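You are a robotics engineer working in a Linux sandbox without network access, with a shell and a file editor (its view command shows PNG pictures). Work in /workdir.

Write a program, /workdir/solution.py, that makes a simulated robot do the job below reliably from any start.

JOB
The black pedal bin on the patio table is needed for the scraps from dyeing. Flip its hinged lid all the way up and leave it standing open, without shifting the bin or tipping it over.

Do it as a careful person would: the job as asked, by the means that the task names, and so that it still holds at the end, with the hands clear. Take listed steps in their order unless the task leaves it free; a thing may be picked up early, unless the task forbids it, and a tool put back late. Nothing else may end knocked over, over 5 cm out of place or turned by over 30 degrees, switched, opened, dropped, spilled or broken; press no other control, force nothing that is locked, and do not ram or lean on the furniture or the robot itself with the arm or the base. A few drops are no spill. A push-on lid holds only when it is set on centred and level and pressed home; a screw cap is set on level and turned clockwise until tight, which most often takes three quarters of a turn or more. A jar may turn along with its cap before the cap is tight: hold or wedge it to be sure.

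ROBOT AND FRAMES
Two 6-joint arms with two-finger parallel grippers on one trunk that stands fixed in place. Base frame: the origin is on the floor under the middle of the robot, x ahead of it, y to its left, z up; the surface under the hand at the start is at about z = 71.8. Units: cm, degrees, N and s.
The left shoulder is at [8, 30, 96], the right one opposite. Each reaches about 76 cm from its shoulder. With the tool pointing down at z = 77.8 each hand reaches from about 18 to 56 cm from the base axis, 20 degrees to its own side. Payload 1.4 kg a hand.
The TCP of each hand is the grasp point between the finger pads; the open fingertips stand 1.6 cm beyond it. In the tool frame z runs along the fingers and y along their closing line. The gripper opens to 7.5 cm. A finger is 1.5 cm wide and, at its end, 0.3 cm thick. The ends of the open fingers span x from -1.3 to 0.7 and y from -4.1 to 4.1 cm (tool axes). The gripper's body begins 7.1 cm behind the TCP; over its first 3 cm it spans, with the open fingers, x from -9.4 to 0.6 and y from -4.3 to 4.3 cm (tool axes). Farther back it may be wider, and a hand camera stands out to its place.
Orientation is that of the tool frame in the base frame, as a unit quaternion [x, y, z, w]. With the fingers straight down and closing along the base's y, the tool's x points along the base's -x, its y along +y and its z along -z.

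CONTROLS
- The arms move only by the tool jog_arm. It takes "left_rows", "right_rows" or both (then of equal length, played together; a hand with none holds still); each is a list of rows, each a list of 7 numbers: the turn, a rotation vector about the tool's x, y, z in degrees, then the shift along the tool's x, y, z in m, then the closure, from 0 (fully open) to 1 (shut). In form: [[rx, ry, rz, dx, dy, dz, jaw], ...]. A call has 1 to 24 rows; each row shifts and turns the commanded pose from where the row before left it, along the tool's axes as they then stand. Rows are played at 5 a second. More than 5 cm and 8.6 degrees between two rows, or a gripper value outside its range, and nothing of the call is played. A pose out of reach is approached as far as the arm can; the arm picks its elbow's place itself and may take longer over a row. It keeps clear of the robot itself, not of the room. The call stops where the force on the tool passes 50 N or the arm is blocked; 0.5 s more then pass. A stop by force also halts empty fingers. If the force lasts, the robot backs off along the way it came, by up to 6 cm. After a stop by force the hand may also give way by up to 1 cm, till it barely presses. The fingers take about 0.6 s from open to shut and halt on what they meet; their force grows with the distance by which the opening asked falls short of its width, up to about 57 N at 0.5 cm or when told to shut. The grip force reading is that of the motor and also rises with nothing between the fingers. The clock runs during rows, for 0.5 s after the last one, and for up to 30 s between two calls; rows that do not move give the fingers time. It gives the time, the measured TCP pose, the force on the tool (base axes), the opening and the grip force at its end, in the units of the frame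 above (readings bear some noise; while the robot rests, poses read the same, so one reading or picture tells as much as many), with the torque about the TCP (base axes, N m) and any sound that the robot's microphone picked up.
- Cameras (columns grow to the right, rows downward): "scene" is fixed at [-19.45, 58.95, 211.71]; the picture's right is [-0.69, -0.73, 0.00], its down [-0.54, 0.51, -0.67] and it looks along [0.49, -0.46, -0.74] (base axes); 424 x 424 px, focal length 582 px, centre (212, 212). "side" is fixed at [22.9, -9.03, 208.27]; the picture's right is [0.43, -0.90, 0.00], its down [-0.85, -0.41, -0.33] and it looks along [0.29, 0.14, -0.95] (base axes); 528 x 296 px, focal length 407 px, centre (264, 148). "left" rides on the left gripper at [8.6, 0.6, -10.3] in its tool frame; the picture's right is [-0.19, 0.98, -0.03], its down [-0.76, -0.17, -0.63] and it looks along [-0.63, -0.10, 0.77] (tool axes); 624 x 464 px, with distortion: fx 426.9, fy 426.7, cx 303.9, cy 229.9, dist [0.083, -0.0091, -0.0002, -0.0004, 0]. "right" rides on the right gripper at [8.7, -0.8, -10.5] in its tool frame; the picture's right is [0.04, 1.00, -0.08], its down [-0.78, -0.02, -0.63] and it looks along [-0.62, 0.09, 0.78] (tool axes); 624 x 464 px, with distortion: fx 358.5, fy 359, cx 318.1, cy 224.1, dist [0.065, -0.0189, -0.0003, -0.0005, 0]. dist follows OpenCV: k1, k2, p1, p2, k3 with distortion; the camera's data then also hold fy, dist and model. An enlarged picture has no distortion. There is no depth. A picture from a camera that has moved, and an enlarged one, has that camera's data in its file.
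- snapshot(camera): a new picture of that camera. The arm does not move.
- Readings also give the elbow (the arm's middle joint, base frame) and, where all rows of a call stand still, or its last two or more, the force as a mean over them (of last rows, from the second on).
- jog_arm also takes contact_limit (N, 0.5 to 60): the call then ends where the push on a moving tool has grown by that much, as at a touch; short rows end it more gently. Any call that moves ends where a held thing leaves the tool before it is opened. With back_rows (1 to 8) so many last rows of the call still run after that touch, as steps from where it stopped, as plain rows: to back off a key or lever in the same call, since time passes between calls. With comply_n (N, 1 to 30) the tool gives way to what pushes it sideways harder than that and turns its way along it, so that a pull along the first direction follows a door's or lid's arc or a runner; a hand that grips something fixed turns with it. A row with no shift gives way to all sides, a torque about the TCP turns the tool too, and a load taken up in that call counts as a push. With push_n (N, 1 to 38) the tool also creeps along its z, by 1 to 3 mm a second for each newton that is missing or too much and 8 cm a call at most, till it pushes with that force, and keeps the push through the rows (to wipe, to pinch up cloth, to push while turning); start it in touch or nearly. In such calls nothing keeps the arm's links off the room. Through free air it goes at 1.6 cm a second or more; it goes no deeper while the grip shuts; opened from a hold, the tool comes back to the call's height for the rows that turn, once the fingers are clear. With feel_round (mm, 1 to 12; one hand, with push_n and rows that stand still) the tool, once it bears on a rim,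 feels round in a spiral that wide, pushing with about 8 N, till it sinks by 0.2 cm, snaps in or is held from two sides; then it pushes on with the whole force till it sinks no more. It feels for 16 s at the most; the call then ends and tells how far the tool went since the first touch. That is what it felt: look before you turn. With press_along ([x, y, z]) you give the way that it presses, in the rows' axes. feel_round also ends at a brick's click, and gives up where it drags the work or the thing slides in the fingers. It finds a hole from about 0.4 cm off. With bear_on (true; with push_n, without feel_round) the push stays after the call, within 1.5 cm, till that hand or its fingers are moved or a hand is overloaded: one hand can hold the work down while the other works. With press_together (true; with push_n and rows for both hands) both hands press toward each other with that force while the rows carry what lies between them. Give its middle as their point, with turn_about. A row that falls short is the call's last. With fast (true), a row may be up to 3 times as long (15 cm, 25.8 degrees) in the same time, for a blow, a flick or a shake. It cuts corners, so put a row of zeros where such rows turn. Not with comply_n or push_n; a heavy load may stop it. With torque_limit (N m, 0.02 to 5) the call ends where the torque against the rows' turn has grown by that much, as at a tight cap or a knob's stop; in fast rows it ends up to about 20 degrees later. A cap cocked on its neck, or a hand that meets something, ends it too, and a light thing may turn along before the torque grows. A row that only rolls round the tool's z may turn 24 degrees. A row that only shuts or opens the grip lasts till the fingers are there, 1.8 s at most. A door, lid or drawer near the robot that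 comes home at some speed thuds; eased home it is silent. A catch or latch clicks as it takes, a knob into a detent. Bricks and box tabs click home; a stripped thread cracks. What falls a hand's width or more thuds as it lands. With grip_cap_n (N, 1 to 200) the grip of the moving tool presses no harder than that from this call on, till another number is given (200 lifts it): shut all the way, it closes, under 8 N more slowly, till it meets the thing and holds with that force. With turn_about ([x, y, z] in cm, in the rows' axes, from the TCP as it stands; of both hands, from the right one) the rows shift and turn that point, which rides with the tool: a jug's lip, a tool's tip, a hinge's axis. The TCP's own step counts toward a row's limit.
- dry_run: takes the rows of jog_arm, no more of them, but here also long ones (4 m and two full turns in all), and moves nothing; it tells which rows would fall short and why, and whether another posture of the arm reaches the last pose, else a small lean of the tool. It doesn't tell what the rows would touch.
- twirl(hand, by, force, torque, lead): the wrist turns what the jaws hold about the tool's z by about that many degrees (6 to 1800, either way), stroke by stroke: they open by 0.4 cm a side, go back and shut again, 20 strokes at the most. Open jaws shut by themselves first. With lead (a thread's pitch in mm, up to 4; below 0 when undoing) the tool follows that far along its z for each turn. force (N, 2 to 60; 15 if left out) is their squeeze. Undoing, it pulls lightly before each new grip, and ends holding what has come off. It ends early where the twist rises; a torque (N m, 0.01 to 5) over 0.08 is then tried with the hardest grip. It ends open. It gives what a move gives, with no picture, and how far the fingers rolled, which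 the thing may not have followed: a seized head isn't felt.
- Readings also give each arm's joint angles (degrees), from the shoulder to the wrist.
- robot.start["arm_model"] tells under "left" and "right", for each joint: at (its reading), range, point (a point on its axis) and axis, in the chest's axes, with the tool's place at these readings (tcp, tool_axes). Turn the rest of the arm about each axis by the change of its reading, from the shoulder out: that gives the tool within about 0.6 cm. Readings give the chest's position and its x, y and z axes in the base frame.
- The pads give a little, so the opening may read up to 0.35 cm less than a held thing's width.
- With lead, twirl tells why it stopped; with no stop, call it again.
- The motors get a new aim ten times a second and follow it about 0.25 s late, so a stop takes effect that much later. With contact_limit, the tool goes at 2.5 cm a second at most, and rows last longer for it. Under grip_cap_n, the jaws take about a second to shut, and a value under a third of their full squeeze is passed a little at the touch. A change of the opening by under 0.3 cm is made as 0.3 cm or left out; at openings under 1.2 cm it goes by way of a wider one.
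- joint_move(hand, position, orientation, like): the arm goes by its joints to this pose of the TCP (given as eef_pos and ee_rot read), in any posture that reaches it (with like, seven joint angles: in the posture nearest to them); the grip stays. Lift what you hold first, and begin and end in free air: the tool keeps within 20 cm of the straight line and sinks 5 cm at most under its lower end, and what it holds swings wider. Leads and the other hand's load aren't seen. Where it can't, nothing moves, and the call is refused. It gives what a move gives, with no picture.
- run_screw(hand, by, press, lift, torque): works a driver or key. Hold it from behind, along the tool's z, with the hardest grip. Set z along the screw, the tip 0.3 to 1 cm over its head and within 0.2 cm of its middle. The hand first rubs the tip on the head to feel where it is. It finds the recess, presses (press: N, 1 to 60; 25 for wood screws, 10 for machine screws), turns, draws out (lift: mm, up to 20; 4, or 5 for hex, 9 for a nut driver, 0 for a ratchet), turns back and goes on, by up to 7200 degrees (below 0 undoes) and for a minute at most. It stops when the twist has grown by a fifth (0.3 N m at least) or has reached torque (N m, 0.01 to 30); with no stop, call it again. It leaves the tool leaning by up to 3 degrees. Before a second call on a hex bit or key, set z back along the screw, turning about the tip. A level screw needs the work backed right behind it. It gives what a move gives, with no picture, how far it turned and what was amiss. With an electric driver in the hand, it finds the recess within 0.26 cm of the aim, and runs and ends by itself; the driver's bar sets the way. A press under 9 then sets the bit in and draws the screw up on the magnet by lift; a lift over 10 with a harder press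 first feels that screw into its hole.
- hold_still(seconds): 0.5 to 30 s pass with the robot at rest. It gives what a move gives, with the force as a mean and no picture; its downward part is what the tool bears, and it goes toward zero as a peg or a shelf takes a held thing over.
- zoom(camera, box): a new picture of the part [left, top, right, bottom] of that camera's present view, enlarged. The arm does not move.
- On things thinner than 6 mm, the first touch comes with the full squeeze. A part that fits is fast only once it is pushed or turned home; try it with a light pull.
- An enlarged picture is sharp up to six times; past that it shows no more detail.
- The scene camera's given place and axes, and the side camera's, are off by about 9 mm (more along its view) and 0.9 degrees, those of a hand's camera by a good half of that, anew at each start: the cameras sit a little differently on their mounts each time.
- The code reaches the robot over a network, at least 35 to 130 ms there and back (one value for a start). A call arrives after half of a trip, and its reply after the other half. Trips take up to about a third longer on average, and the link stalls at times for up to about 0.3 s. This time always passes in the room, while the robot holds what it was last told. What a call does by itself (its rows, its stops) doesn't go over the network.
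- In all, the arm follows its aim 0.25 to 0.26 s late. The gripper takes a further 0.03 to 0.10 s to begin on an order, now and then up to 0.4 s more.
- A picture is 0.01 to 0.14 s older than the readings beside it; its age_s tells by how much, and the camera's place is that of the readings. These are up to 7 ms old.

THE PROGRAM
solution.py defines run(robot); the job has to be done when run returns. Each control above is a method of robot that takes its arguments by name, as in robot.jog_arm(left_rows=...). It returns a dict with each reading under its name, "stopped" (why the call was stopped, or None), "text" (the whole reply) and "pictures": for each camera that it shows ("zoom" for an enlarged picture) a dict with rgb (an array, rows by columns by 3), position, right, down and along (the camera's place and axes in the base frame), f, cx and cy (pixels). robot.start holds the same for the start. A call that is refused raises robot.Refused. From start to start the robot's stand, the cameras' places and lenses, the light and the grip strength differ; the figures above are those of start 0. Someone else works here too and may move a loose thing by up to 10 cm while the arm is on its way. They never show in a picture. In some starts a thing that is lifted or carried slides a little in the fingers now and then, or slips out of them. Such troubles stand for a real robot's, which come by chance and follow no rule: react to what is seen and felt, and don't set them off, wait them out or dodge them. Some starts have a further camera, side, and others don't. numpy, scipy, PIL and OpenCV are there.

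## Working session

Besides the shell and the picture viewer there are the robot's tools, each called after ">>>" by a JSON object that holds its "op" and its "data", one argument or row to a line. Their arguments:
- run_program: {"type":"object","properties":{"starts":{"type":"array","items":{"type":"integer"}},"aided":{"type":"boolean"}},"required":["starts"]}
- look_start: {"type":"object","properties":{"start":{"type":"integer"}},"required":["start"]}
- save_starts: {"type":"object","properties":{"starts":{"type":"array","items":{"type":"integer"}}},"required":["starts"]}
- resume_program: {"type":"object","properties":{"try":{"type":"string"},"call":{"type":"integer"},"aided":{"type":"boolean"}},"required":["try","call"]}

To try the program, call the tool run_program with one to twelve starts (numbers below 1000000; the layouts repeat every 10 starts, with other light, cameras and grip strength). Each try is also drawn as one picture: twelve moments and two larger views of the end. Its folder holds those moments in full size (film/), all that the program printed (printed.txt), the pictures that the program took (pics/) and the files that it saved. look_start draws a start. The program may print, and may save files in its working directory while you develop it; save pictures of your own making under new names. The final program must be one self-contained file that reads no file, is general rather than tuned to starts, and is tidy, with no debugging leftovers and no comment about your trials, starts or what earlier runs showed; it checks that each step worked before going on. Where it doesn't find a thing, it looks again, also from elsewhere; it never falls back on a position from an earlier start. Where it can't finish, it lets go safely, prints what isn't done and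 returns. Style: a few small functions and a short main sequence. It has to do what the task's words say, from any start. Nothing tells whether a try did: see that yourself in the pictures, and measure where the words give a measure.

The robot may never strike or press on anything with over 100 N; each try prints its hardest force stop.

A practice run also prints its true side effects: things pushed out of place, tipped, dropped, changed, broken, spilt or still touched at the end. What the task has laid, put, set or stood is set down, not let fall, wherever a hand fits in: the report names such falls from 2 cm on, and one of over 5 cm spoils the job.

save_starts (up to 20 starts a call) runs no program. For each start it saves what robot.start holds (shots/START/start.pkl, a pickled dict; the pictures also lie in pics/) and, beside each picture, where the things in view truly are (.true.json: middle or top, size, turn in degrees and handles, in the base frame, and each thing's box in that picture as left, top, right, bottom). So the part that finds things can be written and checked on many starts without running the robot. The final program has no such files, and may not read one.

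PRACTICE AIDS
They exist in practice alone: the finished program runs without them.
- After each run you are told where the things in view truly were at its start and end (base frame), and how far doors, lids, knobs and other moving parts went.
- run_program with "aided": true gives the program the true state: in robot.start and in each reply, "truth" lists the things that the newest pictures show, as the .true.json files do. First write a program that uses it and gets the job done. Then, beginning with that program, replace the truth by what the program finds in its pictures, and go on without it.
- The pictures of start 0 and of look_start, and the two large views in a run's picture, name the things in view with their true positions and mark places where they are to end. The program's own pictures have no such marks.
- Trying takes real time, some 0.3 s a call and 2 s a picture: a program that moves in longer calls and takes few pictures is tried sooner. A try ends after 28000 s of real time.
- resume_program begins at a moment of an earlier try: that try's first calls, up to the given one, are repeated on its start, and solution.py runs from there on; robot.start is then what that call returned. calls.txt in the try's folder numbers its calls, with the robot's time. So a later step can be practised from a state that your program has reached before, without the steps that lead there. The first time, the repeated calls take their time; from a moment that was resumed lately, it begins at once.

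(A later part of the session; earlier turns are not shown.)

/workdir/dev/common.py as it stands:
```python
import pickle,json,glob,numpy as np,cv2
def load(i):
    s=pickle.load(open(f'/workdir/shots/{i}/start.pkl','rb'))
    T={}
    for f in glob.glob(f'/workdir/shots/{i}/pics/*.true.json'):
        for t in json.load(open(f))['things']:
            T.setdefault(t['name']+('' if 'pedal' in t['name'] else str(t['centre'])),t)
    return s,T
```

View /workdir/dev/m1.png

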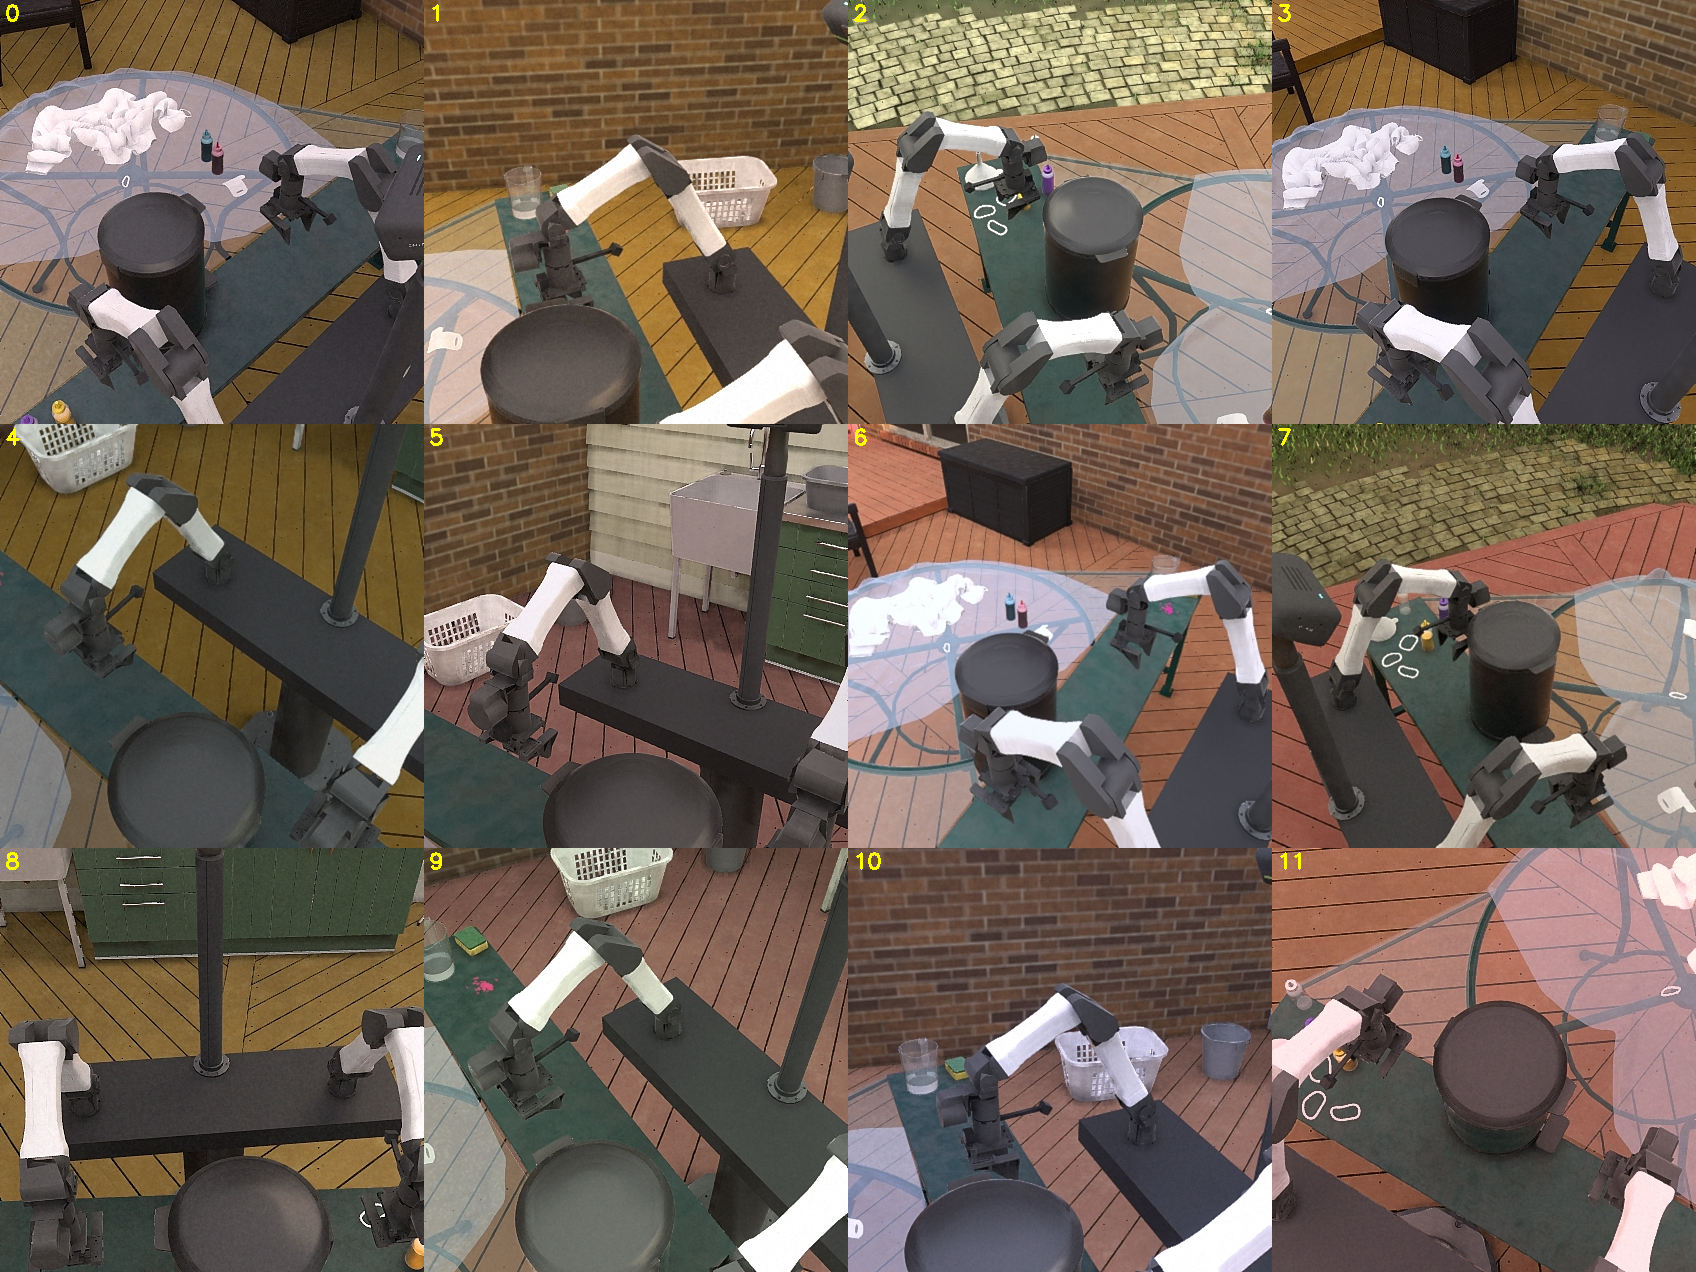

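View /workdir/dev/m2.png

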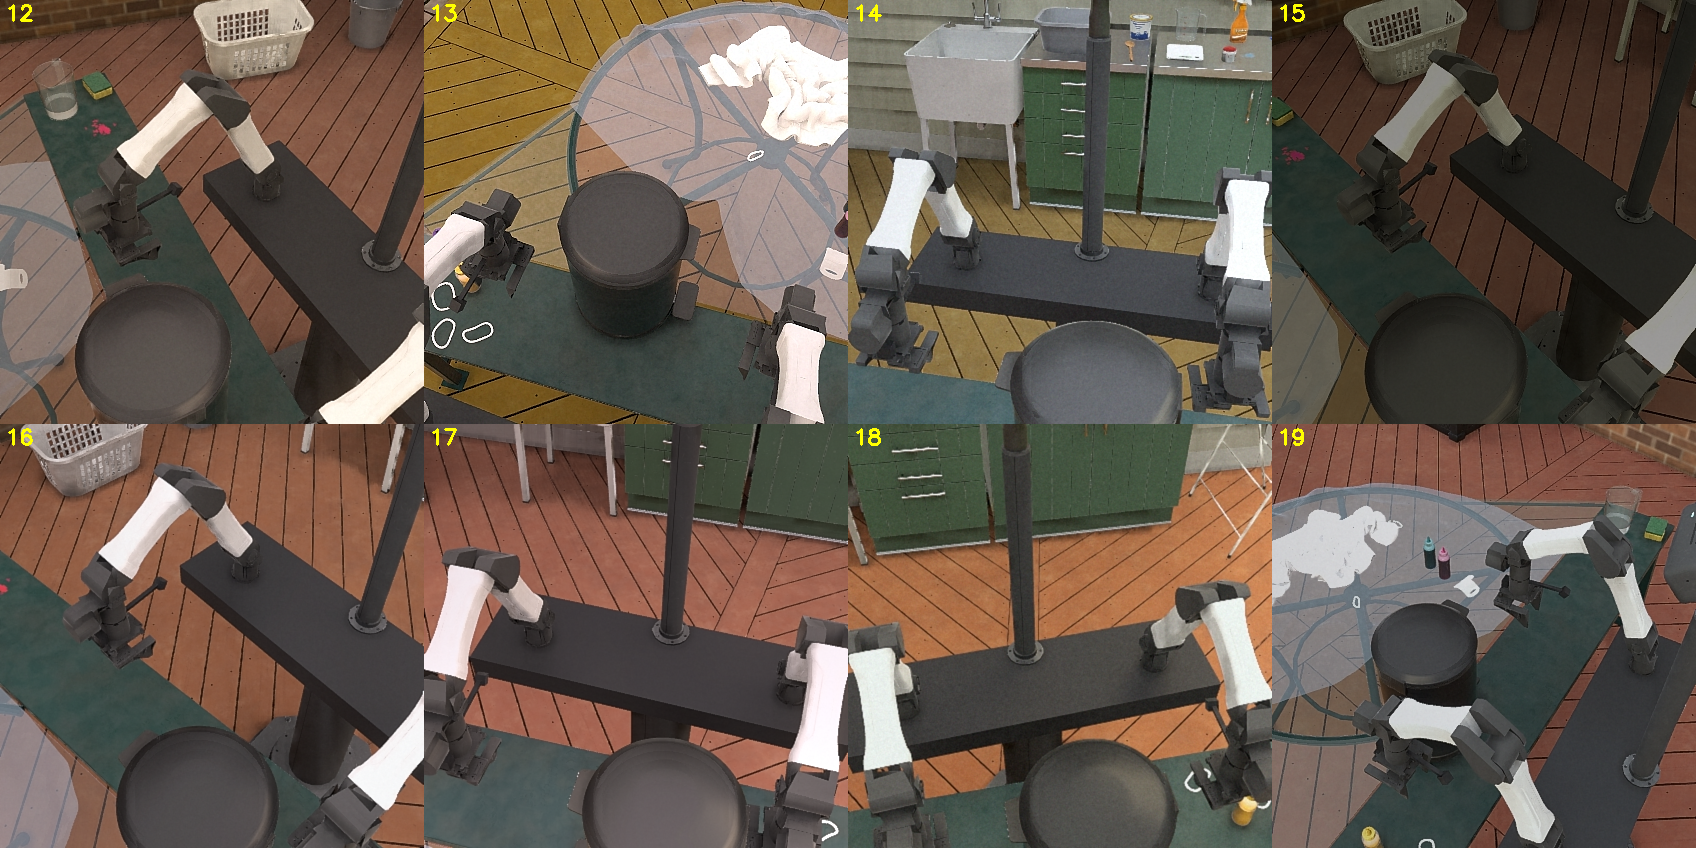

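```bash
cd /workdir; cat > solution.py <<'E'
import numpy as np, pickle
from scipy.spatial.transform import Rotation as Rot
def proj(p,P):
    d=np.asarray(P)-p['position']; z=d@p['along']
    return np.array([p['cx']+p['f']*(d@p['right'])/z,p['cy']+p['f']*(d@p['down'])/z])
def run(robot):
    s=robot.start
    T={t['name']:t for t in s['truth']} if isinstance(s['truth'],list) else {t['name']:t for t in s['truth']['things']}
    lid=T['pedal bin lid']
    for cam in ('scene','side'):
        if cam not in s['pictures']: continue
        p=s['pictures'][cam]
        H,W=p['rgb'].shape[:2]
        for P,r in ((lid['centre'],90),(lid['handles'][0],36),(np.array(s['right_eef_pos'])+[0,0,8],70)):
            u,v=proj(p,P)
            try:
                z=robot.zoom(camera=cam,box=[int(max(0,u-r)),int(max(0,v-r)),int(min(W,u+r)),int(min(H,v+r))])
                q=z['pictures']['zoom']
                print(cam,q['rgb'].shape,{k:v for k,v in q.items() if k!='rgb'},list(z.keys()))
            except robot.Refused as e: print(e)
    r=robot.jog_arm(right_rows=[[0,0,0,0,0,-0.02,1]]*5)
    print(r['text'],list(r['pictures']))
    print(robot.dry_run(right_rows=[[0,0,0,0,0,-0.2,1]]*3))
E
```

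```text
(no output)
```

>>> {"op": "run_program", "data": {
  "starts": [2,10],
  "aided": true
}}

```text
start 2: the program ran to its end; ended at 3 s after 8 calls; force stops 0; side effects: bin lid was not taken as far as it goes; picture: runs/002_start2/film.png
truly, at the start (base frame, cm): pedal bin lid middle [53.9, 3.1, 108.9], turned to -0.0 degrees (shut 0.0, open 94.0); yellow nozzle cap middle [49.4, 41.0, 84.3], turned -87.0 degrees; large white rubber band middle [37.8, 36.4, 72.7], its own corners [[35.6, 38.8, 72.7], [37.5, 33.3, 72.7], [40.5, 34.0, 72.7], [38.1, 39.4, 72.7]], 100% lying open; yellow dye bottle middle [49.4, 41.0, 78.1], turned -87.0 degrees; large white rubber band middle [36.5, 44.3, 72.7], its own corners [[33.7, 42.6, 72.7], [39.5, 42.6, 72.7], [38.5, 46.3, 72.7], [34.3, 46.3, 72.7]], 100% lying open; large white rubber band middle [45.3, 47.0, 72.7], its own corners [[45.1, 50.2, 72.7], [42.0, 46.1, 72.7], [45.0, 44.0, 72.7], [49.0, 47.8, 72.7]], 100% lying open; purple nozzle cap middle [59.3, 43.7, 84.3], turned 29.0 degrees; pedal middle [52.1, -11.7, 76.5], turned to -0.0 degrees (shut 0.0, open 6.0); purple dye bottle middle [59.3, 43.7, 78.1], turned 29.0 degrees; funnel middle [41.9, 59.0, 78.9], turned 3.0 degrees; pedal bin middle [53.9, 3.2, 89.9], turned -7.0 degrees; white nozzle cap middle [61.2, 58.6, 84.3], turned -66.0 degrees; empty squeeze bottle middle [61.2, 58.6, 78.1], turned -66.0 degrees; torn card hang tab middle [68.8, -48.6, 73.6], its own corners [[66.8, -44.5, 73.1], [65.1, -50.1, 73.1], [71.1, -54.3, 72.9], [73.3, -47.0, 72.9]], 100% lying open; pink nozzle cap middle [78.6, -50.6, 84.3], turned -97.0 degrees
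truly, at the end (base frame, cm): pedal bin lid middle [53.9, 3.1, 108.9], turned to -0.0 degrees (shut 0.0, open 94.0); yellow nozzle cap middle [49.4, 41.0, 84.3], turned -87.0 degrees; large white rubber band middle [37.8, 36.4, 72.7], its own corners [[35.6, 38.8, 72.7], [37.5, 33.3, 72.7], [40.5, 34.0, 72.7], [38.1, 39.4, 72.7]], 100% lying open; yellow dye bottle middle [49.4, 41.0, 78.1], turned -87.0 degrees; large white rubber band middle [36.5, 44.3, 72.7], its own corners [[33.7, 42.6, 72.7], [39.5, 42.6, 72.7], [38.5, 46.3, 72.7], [34.3, 46.3, 72.7]], 100% lying open; large white rubber band middle [45.3, 47.0, 72.7], its own corners [[45.1, 50.2, 72.7], [42.0, 46.1, 72.7], [45.0, 44.0, 72.7], [49.0, 47.8, 72.7]], 100% lying open; purple nozzle cap middle [59.3, 43.7, 84.3], turned 29.0 degrees; purple dye bottle middle [59.3, 43.7, 78.1], turned 29.0 degrees; pedal middle [52.1, -11.7, 76.5], turned to -0.0 degrees (shut 0.0, open 6.0); funnel middle [41.9, 59.0, 78.9], turned 3.0 degrees; pedal bin middle [53.9, 3.2, 89.9], turned -7.0 degrees; white nozzle cap middle [61.2, 58.6, 84.3], turned -66.0 degrees; empty squeeze bottle middle [61.2, 58.6, 78.1], turned -66.0 degrees; torn card hang tab middle [68.8, -48.6, 73.6], its own corners [[66.8, -44.5, 73.1], [65.1, -50.1, 73.1], [71.1, -54.3, 72.9], [73.3, -47.0, 72.9]], 100% lying open
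truly, parts that move: pedal bin lid turns from 0 (shut) to 94 (open) degrees: -0 at the start, -0 to -0 on the way, -0 at the end; pedal turns from 0 (shut) to 6 (open) degrees: -0 at the start, -0 to -0 on the way, -0 at the end
t_open': [0.0, 94.0]}, {'name': 'yellow nozzle cap', 'centre': [49.4, 41.0, 84.3], 'size': [2.9, 2.9, 3.2], 'yaw': -87.0, 'tilt': 0, 'foot_top_z': [82.7, 85.9]}, {'name': 'large white rubber band', 'centre': [37.8, 36.4, 72.7], 'corners': [[40.5, 34.0, 72.7], [37.6, 39.8, 72.7], [35.3, 37.9, 72.7], [38.1, 32.9, 72.7]], 'top_z': 72.7, 'own_corners': [[35.6, 38.8, 72.7], [37.5, 33.3, 72.7], [40.5, 34.0, 72.7], [38.1, 39.4, 72.7]], 'lies_open': 1.0}, {'name': 'yellow dye bottle', 'centre': [49.4, 41.0, 78.1], 'size': [4.1, 4.1, 11.0], 'yaw': -87.0, 'tilt': 0, 'foot_top_z': [72.6, 83.6]}, {'name': 'large white rubber band', 'centre': [36.5, 44.3, 72.7], 'corners': [[39.5, 42.6, 72.7], [39.9, 45.2, 72.7], [34.3, 46.3, 72.7], [33.1, 43.1, 72.7]], 'top_z': 72.7, 'own_corners': [[33.7, 42.6, 72.7], [39.5, 42.6, 72.7], [38.5, 46.3, 72.7], [34.3, 46.3, 72.7]], 'lies_open': 1.0}, {'name': 'large white rubber band', 'centre': [45.3, 47.0, 72.7], 'corners': [[49.0, 46.7, 72.7], [46.9, 50.3, 72.7], [41.8, 47.2, 72.7], [43.7, 43.7, 72.7]], 'top_z': 72.7, 'own_corners': [[45.1, 50.2, 72.7], [42.0, 46.1, 72.7], [45.0, 44.0, 72.7], [49.0, 47.8, 72.7]], 'lies_open': 1.0}, {'name': 'purple nozzle cap', 'centre': [59.3, 43.7, 84.3], 'size': [2.9, 2.9, 3.2], 'yaw': 29.0, 'tilt': 0, 'foot_top_z': [82.7, 85.9]}, {'name': 'purple dye bottle', 'centre': [59.3, 43.7, 78.1], 'size': [4.1, 4.1, 11.0], 'yaw': 29.0, 'tilt': 0, 'foot_top_z': [72.6, 83.6]}, {'name': 'pedal', 'centre': [52.1, -11.7, 76.5], 'handles': [[52.1, -12.0, 77.0]], 'moves': 'turns', 'axis': [0.99, -0.12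, 0.0], 'pivot': [55.0, 12.6, 76.2], 'now': -0.0, 'shut_open': [0.0, 6.0]}, {'name': 'funnel', 'centre': [41.9, 59.0, 78.9], 'size': [13.5, 11.5, 12.5], 'yaw': 3.0, 'tilt': 0, 'foot_top_z': [72.6, 85.1]}, {'name': 'pedal bin', 'centre': [53.9, 3.2, 89.9], 'size': [25.0, 25.0, 34.5], 'yaw': -7.0, 'tilt': 0, 'foot_top_z': [72.6, 107.1]}, {'name': 'white nozzle cap', 'centre': [61.2, 58.6, 84.3], 'size': [2.9, 2.9, 3.2], 'yaw': -66.0, 'tilt': 0, 'foot_top_z': [82.7, 85.9]}, {'name': 'empty squeeze bottle', 'centre': [61.2, 58.6, 78.1], 'size': [4.1, 4.1, 11.0], 'yaw': -66.0, 'tilt': 0, 'foot_top_z': [72.6, 83.6]}, {'name': 'torn card hang tab', 'centre': [68.8, -48.6, 73.6], 'corners': [[73.3, -47.0, 72.9], [66.8, -44.5, 73.1], [65.1, -50.1, 73.1], [71.1, -54.3, 72.9]], 'top_z': 74.4, 'own_corners': [[66.8, -44.5, 73.1], [65.1, -50.1, 73.1], [71.1, -54.3, 72.9], [73.3, -47.0, 72.9]], 'lies_open': 1.0}], 'pictures': {}}

start 10: the program ran to its end; ended at 2 s after 8 calls; force stops 0; side effects: bin lid was not taken as far as it goes; picture: runs/002_start10/film.png
truly, at the start (base frame, cm): pedal bin lid middle [55.2, 7.5, 108.1], turned to -0.0 degrees (shut 0.0, open 94.0); yellow nozzle cap middle [47.0, 44.8, 83.4], turned -81.0 degrees; large white rubber band middle [36.0, 39.0, 71.9], its own corners [[33.6, 41.3, 71.9], [35.9, 36.0, 71.9], [38.9, 37.0, 71.9], [35.9, 42.1, 71.9]], 100% lying open; yellow dye bottle middle [47.0, 44.8, 77.3], turned -81.0 degrees; purple nozzle cap middle [49.1, 51.7, 83.4], turned 25.0 degrees; purple dye bottle middle [49.1, 51.7, 77.3], turned 25.0 degrees; large white rubber band middle [42.4, 50.4, 71.9], its own corners [[41.9, 53.5, 71.9], [39.2, 49.1, 71.9], [42.4, 47.3, 71.9], [46.0, 51.5, 71.9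]], 100% lying open; pedal bin middle [55.2, 7.6, 89.0], turned -1.0 degrees; pedal middle [54.9, -7.4, 75.7], turned to -0.0 degrees (shut 0.0, open 6.0); funnel middle [39.3, 62.3, 78.0], turned 25.0 degrees; white nozzle cap middle [56.9, 62.1, 83.4], turned -127.0 degrees; empty squeeze bottle middle [56.9, 62.1, 77.3], turned -127.0 degrees; torn card hang tab middle [75.2, -42.5, 72.7], its own corners [[72.8, -38.6, 72.3], [71.6, -44.3, 72.3], [78.0, -47.9, 72.0], [79.5, -40.4, 72.0]], 100% lying open
truly, at the end (base frame, cm): pedal bin lid middle [55.2, 7.5, 108.1], turned to -0.0 degrees (shut 0.0, open 94.0); yellow nozzle cap middle [47.0, 44.8, 83.4], turned -81.0 degrees; large white rubber band middle [36.0, 39.0, 71.9], its own corners [[33.6, 41.3, 71.9], [35.9, 36.0, 71.9], [38.9, 37.0, 71.9], [35.9, 42.1, 71.9]], 100% lying open; yellow dye bottle middle [47.0, 44.8, 77.3], turned -81.0 degrees; purple nozzle cap middle [49.1, 51.7, 83.4], turned 25.0 degrees; purple dye bottle middle [49.1, 51.7, 77.3], turned 25.0 degrees; large white rubber band middle [42.4, 50.4, 71.9], its own corners [[41.9, 53.5, 71.9], [39.2, 49.1, 71.9], [42.4, 47.3, 71.9], [46.0, 51.5, 71.9]], 100% lying open; pedal bin middle [55.2, 7.6, 89.0], turned -1.0 degrees; funnel middle [39.3, 62.3, 78.0], turned 25.0 degrees; pedal middle [54.9, -7.4, 75.7], turned to -0.0 degrees (shut 0.0, open 6.0); white nozzle cap middle [56.9, 62.1, 83.4], turned -127.0 degrees; empty squeeze bottle middle [56.9, 62.1, 77.3], turned -127.0 degrees
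truly, parts that move: pedal bin lid turns from 0 (shut) to 94 (open) degrees: -0 at the start, -0 to -0 on the way, -0 at the end; pedal turns from 0 (shut) to 6 (open) degrees: -0 at the start, -0 to -0 on the way, -0 at the end
]] []
{'stopped': None, 'text': 'right hand would fall short: row 1, 2, 3 (row 1: joint 4 at its end (1 is at the shoulder); short by 17.5 cm and 0.0 degrees; no clear posture reaches the last pose from here)', 'right hand would fall short': 'row 1, 2, 3 (row 1: joint 4 at its end (1 is at the shoulder); short by 17.5 cm and 0.0 degrees; no clear posture reaches the last pose from here)', 'truth': [{'name': 'pedal bin lid', 'centre': [55.2, 7.5, 108.1], 'handles': [[55.0, -6.1, 106.9]], 'moves': 'turns', 'axis': [-1.0, 0.02, 0.0], 'pivot': [55.5, 20.1, 106.7], 'now': -0.0, 'shut_open': [0.0, 94.0]}, {'name': 'yellow nozzle cap', 'centre': [47.0, 44.8, 83.4], 'size': [2.9, 2.9, 3.2], 'yaw': -81.0, 'tilt': 0, 'foot_top_z': [81.9, 85.0]}, {'name': 'large white rubber band', 'centre': [36.0, 39.0, 71.9], 'corners': [[38.9, 37.0, 71.9], [35.4, 42.5, 71.9], [33.4, 40.3, 71.9], [36.6, 35.6, 71.9]], 'top_z': 71.9, 'own_corners': [[33.6, 41.3, 71.9], [35.9, 36.0, 71.9], [38.9, 37.0, 71.9], [35.9, 42.1, 71.9]], 'lies_open': 1.0}, {'name': 'yellow dye bottle', 'centre': [47.0, 44.8, 77.3], 'size': [4.1, 4.1, 11.0], 'yaw': -81.0, 'tilt': 0, 'foot_top_z': [71.8, 82.7]}, {'name': 'purple nozzle cap', 'centre': [49.1, 51.7, 83.4], 'size': [2.9, 2.9, 3.2], 'yaw': 25.0, 'tilt': 0, 'foot_top_z': [81.9, 85.0]}, {'name': 'purple dye bottle', 'centre': [49.1, 51.7, 77.3], 'size': [4.1, 4.1, 11.0], 'yaw': 25.0, 'tilt': 0, 'foot_top_z': [71.8, 82.7]}, {'name': 'large white rubber band', 'centre': [42.4, 50.4, 71.9], 'corners': [[46.1, 50.4, 71.9], [43.7, 53.8, 71.9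], [38.9, 50.2, 71.9], [41.1, 47.0, 71.9]], 'top_z': 71.9, 'own_corners': [[41.9, 53.5, 71.9], [39.2, 49.1, 71.9], [42.4, 47.3, 71.9], [46.0, 51.5, 71.9]], 'lies_open': 1.0}, {'name': 'pedal bin', 'centre': [55.2, 7.6, 89.0], 'size': [25.0, 25.0, 34.5], 'yaw': -1.0, 'tilt': 0, 'foot_top_z': [71.8, 106.3]}, {'name': 'funnel', 'centre': [39.3, 62.3, 78.0], 'size': [13.5, 11.5, 12.5], 'yaw': 25.0, 'tilt': 0, 'foot_top_z': [71.8, 84.3]}, {'name': 'pedal', 'centre': [54.9, -7.4, 75.7], 'handles': [[54.9, -7.7, 76.2]], 'moves': 'turns', 'axis': [1.0, -0.02, 0.0], 'pivot': [55.4, 17.1, 75.4], 'now': -0.0, 'shut_open': [0.0, 6.0]}, {'name': 'white nozzle cap', 'centre': [56.9, 62.1, 83.4], 'size': [2.9, 2.9, 3.2], 'yaw': -127.0, 'tilt': 0, 'foot_top_z': [81.9, 85.0]}, {'name': 'empty squeeze bottle', 'centre': [56.9, 62.1, 77.3], 'size': [4.1, 4.1, 11.0], 'yaw': -127.0, 'tilt': 0, 'foot_top_z': [71.8, 82.7]}], 'pictures': {}}
```

```bash
cd /workdir; ls -R runs/002_start2; cut -c1-900 runs/002_start2/printed.txt; cat runs/002_start2/calls.txt; cat > dev/mont.py <<'E'
import sys,cv2,numpy as np
def mont(ims,cols,w=None):
    if w: ims=[cv2.resize(i,(w,int(i.shape[0]*w/i.shape[1])),interpolation=cv2.INTER_AREA) for i in ims]
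    H=max(i.shape[0] for i in ims);W=max(i.shape[1] for i in ims)
    rows=(len(ims)+cols-1)//cols
    o=np.zeros((rows*H,cols*W,3),np.uint8)
    for k,i in enumerate(ims): o[k//cols*H:k//cols*H+i.shape[0],k%cols*W:k%cols*W+i.shape[1]]=i
    return o
if __name__=='__main__':
    out,cols,w,g=sys.argv[1],int(sys.argv[2]),int(sys.argv[3]),float(sys.argv[4])
    ims=[]
    for f in sys.argv[5:]:
        i=(255*(cv2.imread(f)/255.)**g).astype(np.uint8); cv2.putText(i,f.replace('runs/','').replace('pics/','')[-40:],(3,16),0,0.55,(0,255,255),1); ims.append(i)
    cv2.imwrite(out,mont(ims,cols,w))
E
python3 dev/mont.py dev/m.png 3 560 0.6 runs/002_start2/pics/*zoom*.png runs/002_start10/pics/00[1-3]*zoom*.png
```

```text
runs/002_start2:
calls.txt
film
film.png
pics
printed.txt
solution.py

runs/002_start2/film:
00_0s.png
01_0s.png
02_0s.png
03_0s.png
04_0s.png
05_0s.png
06_3s.png
07_3s.png
08_3s.png
09_3s.png
10_3s.png
11_3s.png

runs/002_start2/pics:
000_left.json
000_left.png
000_right.json
000_right.png
000_scene.json
000_scene.png
000_side.json
000_side.png
001_zoom.json
001_zoom.png
002_zoom.json
002_zoom.png
003_zoom.json
003_zoom.png
004_zoom.json
004_zoom.png
005_zoom.json
005_zoom.png
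006_zoom.json
006_zoom.png
scene (424, 424, 3) {'position': array([  8.36, -74.36, 216.41]), 'right': array([ 0.9148, -0.4039,  0.    ]), 'down': array([-0.311 , -0.7045, -0.6379]), 'along': array([ 0.2576,  0.5836, -0.7701]), 'f': 1314.1, 'cx': 115.4, 'cy': 214.4, 'age_s': 0.041} ['stopped', 'text', '2.36 times; it has an f, cx and cy of its own', 'truth', 'pictures']
scene (424, 424, 3) {'position': array([  8.36, -74.36, 216.41]), 'right': array([ 0.9148, -0.4039,  0.    ]), 'down': array([-0.311 , -0.7045, -0.6379]), 'along': array([ 0.2576,  0.5836, -0.7701]), 'f': 3285.1, 'cx': -141.3, 'cy': -47.1, 'age_s': 0.037} ['stopped', 'text', '5.89 times; it has an f, cx and cy of its own', 'truth', 'pictures']
scene (424, 424, 3) {'position': array([  8.36, -74.36, 216.41]), 'right': array([ 0.9148, -0.4039,  0.    ]), 'down': array([-0.311 , -0.7045, -0.6379]), 'along': array([ 0.2576,  0.5836, -0.7701]), 'f': 1689.5, 'cx': 72.7, 'cy': -218.1, 'age_s': 0.034} ['stopped', 'text', '3.03 times; it has an f, cx and cy of its own', 'truth', 'pictures']
side (296, 528, 3) {'position': array([  6.75,  11.53, 203.95]), 'right': array([-0.3006, -0.9538,  0.    ]), 'down': array([-0.8372,  0.2639, -0.4791]), 'along': array([ 0.457 , -0.144 , -0.8778]), 'f': 668.7, 'cx': 303.5, 'cy': 125.0, 'age_s': 0.049} ['stopped', 'text', '1.64 times; it has an f, cx and cy of its own', 'truth', 'pictures']
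side (296, 528, 3) {'position': array([  6.75,  11.53, 203.95]), 'right': array([-0.3006, -0.9538,  0.    ]), 'down': array([-0.8372,  0.2639, -0.4791]), 'along': array([ 0.457 , -0.144 , -0.8778]), 'f': 1671.7, 'cx': 153.0, 'cy': 115.1, 'age_s': 0.045} ['stopped', 'text', '4.11 times; it has an f, cx and cy of its own', 'truth', 'pictures']
side (296, 528, 3) {'position': array([  6.75,  11.53, 203.95]), 'right': array([-0.3006, -0.9538,  0.    ]), 'down': array([-0.8372,  0.2639, -0.4791]), 'along': array([ 0.457 , -0.144 , -0.8778]), 'f': 859.7, 'cx': 44.1, 'cy': 50.7, 'age_s': 0.041} ['stopped', 'text', '2.11 times; it has an f, cx and cy of its own', 'truth', 'pictures']
time: 2.4
left_eef_pos: [39.46, 30.16, 88.9]
left_ee_rot: [-0.002, 1.0, -0.004, -0.004]
left_force: [-0.2, 0.4, -0.1]
left_wrist_torque: [0.0, 0.01, -0.01]
left_finger_gap: 7.5
left_finger_force: 0.1
left_joint angles: [-0.4, 26.5, 0.0, 92.7, 61.3, 89.6, -0.2]
left_elbow: [19.81, 30.11, 119.6]
right_eef_pos: [39.55, -29.95, 97.74]
right_ee_rot: [-0.006, 1.0, -0.005, -0.006]
right_force: [2.7, 0.1, 0.1]
right_wrist_torque: [0.03, -0.06, 0.01]
right_finger_gap: 0.0
right_finger_force: 39.1
right_joint angles: [0.4, 24.9, 0.0, 75.0, 80.9, 90.6, -0.3]
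right_elbow: [19.1, -29.89, 119.99]
right joints allow a turn about the tool's z of: [120.0, -120.0]
chest position: [-0.0, -0.01, 96.0]
chest axes: [[1.0, 0.0, 0.0], [0.0, 1.0, 0.0], [0.0, 0.0, 1.0]] []
{'stopped': None, 'text': 'right hand would fall short: row 1, 2, 3 (row 1: joint 4 at its end (1 is at the shoulder); short by 17.4 cm and 0.0 degrees; no clear posture reaches the last pose from here)', 'right hand would fall short': 'row 1, 2, 3 (row 1: joint 4 at its end (1 is at the shoulder); short by 17.4 cm and 0.0 degrees; no clear posture reaches the last pose from here)', 'truth': [{'name': 'pedal bin lid', 'centre': [53.9, 3.1, 108.9], 'handles': [[52.3, -10.4, 107.7]], 'moves': 'turns', 'axis': [-0.99, 0.12, 0.0], 'pivot': [55.4, 15.6, 107.5], 'now': -0.0, 'shut_open': [0.0, 94.0]}, {'name': 'yellow nozzle cap', 'centre': [49.4, 41.0, 84.3], 'size': [2.9, 2.9, 3.2], 'yaw': -87.0, 'tilt': 0, 'foot_top_z': [82.7, 85.9]}, {'name': 'large white rubber band', 'centre': [37.8, 36.4, 72.7], 'corners': [[40.5, 34.0, 72.7], [37.6, 39.8, 72.7], [35.3, 37.9, 72.7], [38.1, 32.9, 72.7]],
1 0.1 s zoom
2 0.2 s zoom
3 0.4 s zoom
4 0.5 s zoom
5 0.6 s zoom
6 0.8 s zoom
7 2.4 s jog_arm
8 2.5 s dry_run
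```

View /workdir/dev/m.png

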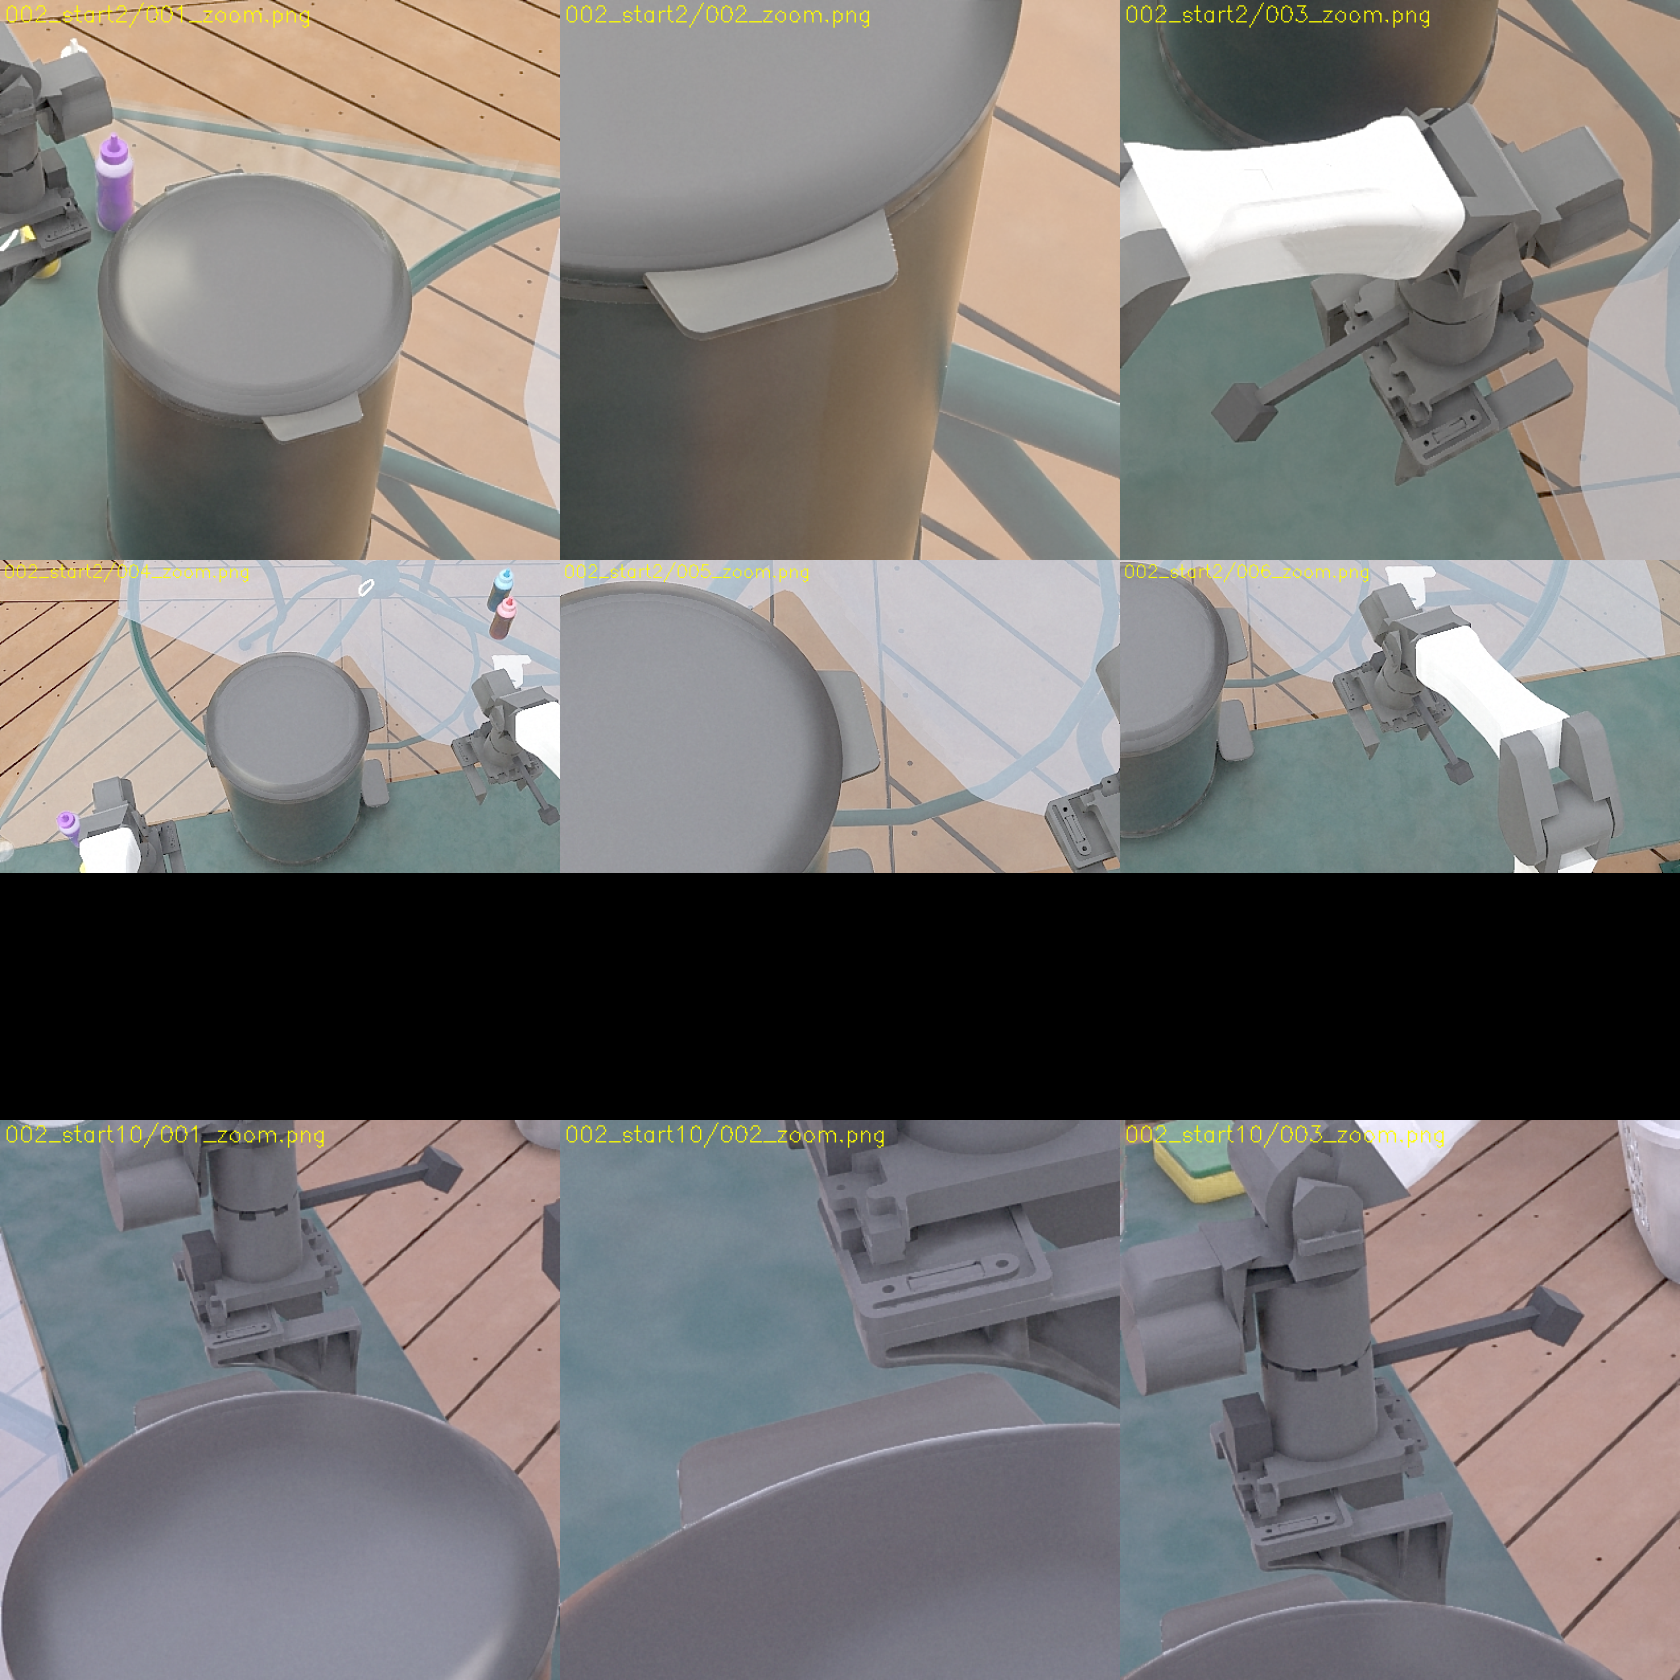

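```bash
cd /workdir/dev; cat > kin.py <<'E'
from common import *
from scipy.spatial.transform import Rotation as Rot
from scipy.optimize import least_squares
S,_=load(0)
J=[0,1,3,4,5,6]
def fk(h,q,pts=False):
    m=S['arm_model'][h]; R=np.eye(3); t=np.array([0,0,96.]);P=[]
    for k,j in enumerate(J):
        a=np.array(m['axis'][j]);p=np.array(m['point'][j])
        r=Rot.from_rotvec(a*np.radians(q[k]-m['at'][j])).as_matrix()
        P.append(R@p+t)
        t=t+R@(p-r@p); R=R@r
    o=(R@np.array(m['tcp'])+t, R@np.array(m['tool_axes']).T)
    return o+(np.array(P),) if pts else o
def ik(h,p,R,q0=None):
    m=S['arm_model'][h]; rg=np.array(m['range'])[J]
    def f(q):
        a,b=fk(h,q); return np.r_[a-p,20*Rot.from_matrix(b@R.T).as_rotvec()]
    best=None
    for s in ([q0] if q0 is not None else [])+[np.array(m['at'])[J],[0,20,90,0,90,90],[0,20,90,0,90,-90]]:
        r=least_squares(f,np.clip(s,rg[:,0]+.1,rg[:,1]-.1),bounds=(rg[:,0],rg[:,1]))
        if best is None or r.cost<best.cost: best=r
        if best.cost<1e-4: break
    return best.x,np.sqrt(2*best.cost)
def ori(az,el,roll):
    # roll 0: camera (tool x) beneath; roll +90: camera on the left
    a,e=np.radians([az,el]); z=np.array([np.cos(a)*np.cos(e),np.sin(a)*np.cos(e),np.sin(e)])
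    y=np.array([-np.sin(a),np.cos(a),0]); x=np.cross(y,z)
    return np.c_[x,y,z]@Rot.from_euler('z',roll,degrees=True).as_matrix()
np.set_printoptions(precision=1,suppress=True,linewidth=160)
E
python3 -c "
from kin import *
print(fk('right',[0.4,24.9,75,80.9,90.6,-.3]))
for c in ([50,1],[59.5,12],[60,0],[50,12]):
  print(c)
  for th in (0,30,60,75,94):
    t=np.radians(th); tip=np.array([c[0]-2,c[1]+12.5-25*np.cos(t),107+25*np.sin(t)])
    R=ori(55,th*0.25,90)
    q,e=ik('right',tip-1.6*R[:,2],R); print('  ',th,tip,q,round(e,1))
  for th in (30,60,94):
    t=np.radians(th); tip=np.array([c[0]-6,c[1]+12.5-19*np.cos(t),107+19*np.sin(t)])
    R=ori(0,10,60)
    q,e=ik('left',tip-1.6*R[:,2],R); print('  L',th,tip,q,round(e,1))
"
```

```text
(array([ 39.5, -30. ,  97.7]), array([[-1., -0., -0.],
       [-0.,  1., -0.],
       [ 0., -0., -1.]]))
[50, 1]
   0 [ 48.  -11.5 107. ] [  1.7  11.7 128.1 -49.8  36.7  90. ] 0.0
   30 [ 48.   -8.2 119.5] [  7.3   4.2 114.8 -40.1  42.8  98.2] 0.0
   60 [ 48.    1.  128.7] [ 21.6   8.5  96.2 -32.6  57.9  99.7] 0.0
   75 [ 48.    7.  131.1] [ 29.7  15.3  85.7 -31.6  66.1  98.6] 0.0
   94 [ 48.   15.2 131.9] [ 38.9  28.   70.5 -32.9  75.2  96.6] 0.0
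  L 30 [ 44.   -3.  116.5] [ 61.8  19.6 102.7 -52.7 150.3 -78. ] 0.0
  L 60 [ 44.    4.  123.5] [ 56.6   3.3 105.4 -36.4 145.3 -74.7] 0.0
  L 94 [ 44.   14.8 126. ] [ 44.  -15.4 115.2 -23.6 133.1 -69.5] 0.0
[59.5, 12]
   0 [ 57.5  -0.5 107. ] [ 15.1  32.7  97.5 -40.2  50.1  90. ] 0.0
   30 [ 57.5   2.8 119.5] [ 19.1  29.5  81.2 -29.9  54.5  95.4] 0.0
   60 [ 57.5  12.  128.7] [ 29.1  43.1  45.6 -15.3  65.   97.2] 0.0
   75 [ 57.5  18.  131.1] [35.2 60.1 13.8 -4.4 73.  97. ] 1.5
   94 [ 57.5  26.2 131.9] [ 42.6  63.8  13.8 -11.9  83.6  95.2] 5.9
  L 30 [ 53.5   8.  116.5] [ 41.4  12.7 109.5 -45.4 130.7 -68.7] 0.0
  L 60 [ 53.5  15.  123.5] [ 32.8   0.6 106.5 -29.  122.2 -66.4] 0.0
  L 94 [ 53.5  25.8 126. ] [ 15.3  -9.2 109.4 -20.6 105.1 -62.7] 0.0
[60, 0]
   0 [ 58.  -12.5 107. ] [  0.1  30.5 101.  -41.5  35.1  90. ] 0.0
   30 [ 58.   -9.2 119.5] [  4.5  25.2  88.2 -35.2  40.   99. ] 0.0
   60 [ 58.   -0.  128.7] [ 16.   30.1  67.5 -26.7  52.6 101.8] 0.0
   75 [ 58.    6.  131.1] [ 23.   37.8  53.  -22.6  59.8 101.4] 0.0
   94 [ 58.   14.2 131.9] [31.4 60.6 13.8 -9.8 68.8 99.9] 0.2
  L 30 [ 54.   -4.  116.5] [ 51.8  32.4  82.4 -40.7 140.7 -72.5] 0.0
  L 60 [ 54.    3.  123.5] [ 46.1  18.5  86.2 -29.  135.2 -70.2] 0.0
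  L 94 [ 54.   13.8 126. ] [ 34.    2.9  98.5 -23.4 123.4 -66.7] 0.0
[50, 12]
   0 [ 48.   -0.5 107. ] [ 18.9  15.5 123.2 -48.7  53.9  90. ] 0.0
   30 [ 48.    2.8 119.5] [ 23.8  10.2 107.3 -36.3  59.1  94.5] 0.0
   60 [ 48.   12.  128.7] [ 35.2  20.2  81.  -27.1  70.9  95.3] 0.0
   75 [ 48.   18.  131.1] [ 41.3  31.2  62.9 -23.3  77.   94.5] 0.0
   94 [ 48.   26.2 131.9] [48.1 60.3 13.8 -7.8 83.8 92.8] 0.2
  L 30 [ 44.    8.  116.5] [ 52.6  -0.6 125.2 -50.8 141.5 -72.8] 0.0
  L 60 [ 44.   15.  123.5] [ 43.7 -15.8 121.2 -29.1 132.9 -69.4] 0.0
  L 94 [ 44.   25.8 126. ] [ 22.1 -29.1 122.6 -14.2 111.7 -64. ] 0.0
```

```bash
cd /workdir; cat > solution.py <<'E'
import numpy as np, pickle
from scipy.spatial.transform import Rotation as Rot
np.set_printoptions(precision=2,suppress=True,linewidth=160)
def ori(az,el,roll):
    a,e=np.radians([az,el]); z=np.array([np.cos(a)*np.cos(e),np.sin(a)*np.cos(e),np.sin(e)])
    y=np.array([-np.sin(a),np.cos(a),0]); x=np.cross(y,z)
    return np.c_[x,y,z]@Rot.from_euler('z',roll,degrees=True).as_matrix()
class Arm:
    def __init__(s,robot,side):
        s.robot,s.side,s.last=robot,side,robot.start
        s.p,s.R=s.pose()
    def pose(s):
        return np.array(s.last[s.side+'_eef_pos']),Rot.from_quat(s.last[s.side+'_ee_rot']).as_matrix()
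    def go(s,way,step=3.0,jaw=1,**kw):
        rows=[]
        for p,R in way:
            rv=Rot.from_matrix(s.R.T@R).as_rotvec()
            n=int(max(1,np.ceil(np.linalg.norm(p-s.p)/step),np.ceil(np.degrees(np.linalg.norm(rv))/6)))
            d=(p-s.p)/n
            for k in range(n):
                rows.append([*np.degrees(rv/n),*(s.R.T@d/100),jaw]); s.R=s.R@Rot.from_rotvec(rv/n).as_matrix()
            s.p=np.array(p)
        for k in range(0,len(rows),24):
            s.last=s.robot.jog_arm(**{s.side+'_rows':np.array(rows[k:k+24]).tolist()},**kw)
            if s.last['stopped']: print('STOP',s.last['stopped'])
        p,R=s.pose()
        T=truth(s.last)
        print('cmd',s.p,'err',p-s.p,np.degrees(Rot.from_matrix(R@s.R.T).as_rotvec()),'F',s.last[s.side+'_force'],'lid',T['pedal bin lid']['now'] if 'pedal bin lid' in T else None,T.get('pedal bin',{}).get('centre'))
def truth(r): return {t['name']:t for t in r['truth']}
def run(robot):
    T=truth(robot.start); lid=T['pedal bin lid']
    piv=np.array(lid['pivot']); f=np.array(lid['handles'][0])-piv; f[2]=0; f/=np.linalg.norm(f); up=np.array([0,0,1.]); sx=np.cross(up,f)
    def at(th,r,x=0,h=0):
        t=np.radians(th); return piv+r*(f*np.cos(t)+up*np.sin(t))+x*sx+h*(up*np.cos(t)-f*np.sin(t))
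    a=Arm(robot,'right')
    def tip(P,R): return (P-1.6*R[:,2],R)
    a.go([(np.array([42,-30,100.]),ori(0,-60,20))])
    a.go([(np.array([42,-28,125.]),ori(70,-25,90))])
    robot.snapshot(camera='right')
    R=ori(65,0,90)
    a.go([tip(at(0,34,0,3),R)]); robot.snapshot(camera='right')
    a.go([tip(at(0,30,0,-2),R)]); robot.snapshot(camera='right')
    a.go([tip(at(0,25.9,0,-2),R)],step=1); robot.snapshot(camera='right')
    a.go([tip(at(10,25.7,0,-0.5),R)],step=1); robot.snapshot(camera='right')
    for th in (20,30,45,60,70,75,80,83,86,89,92):
        R=ori(65,th*.2,90)
        a.go([tip(at(th,23.5,-2,-0.5),R)],step=1.5)
        if th in (30,60,80,92): robot.snapshot(camera='right')
    a.go([tip(at(60,23.5,-2,-0.5),R)],step=1.5);robot.snapshot(camera='right')
    a.go([(np.array([42,-28,125.]),ori(70,-10,90))]);robot.snapshot(camera='right');robot.snapshot(camera='scene')
E
```

```text
(no output)
```

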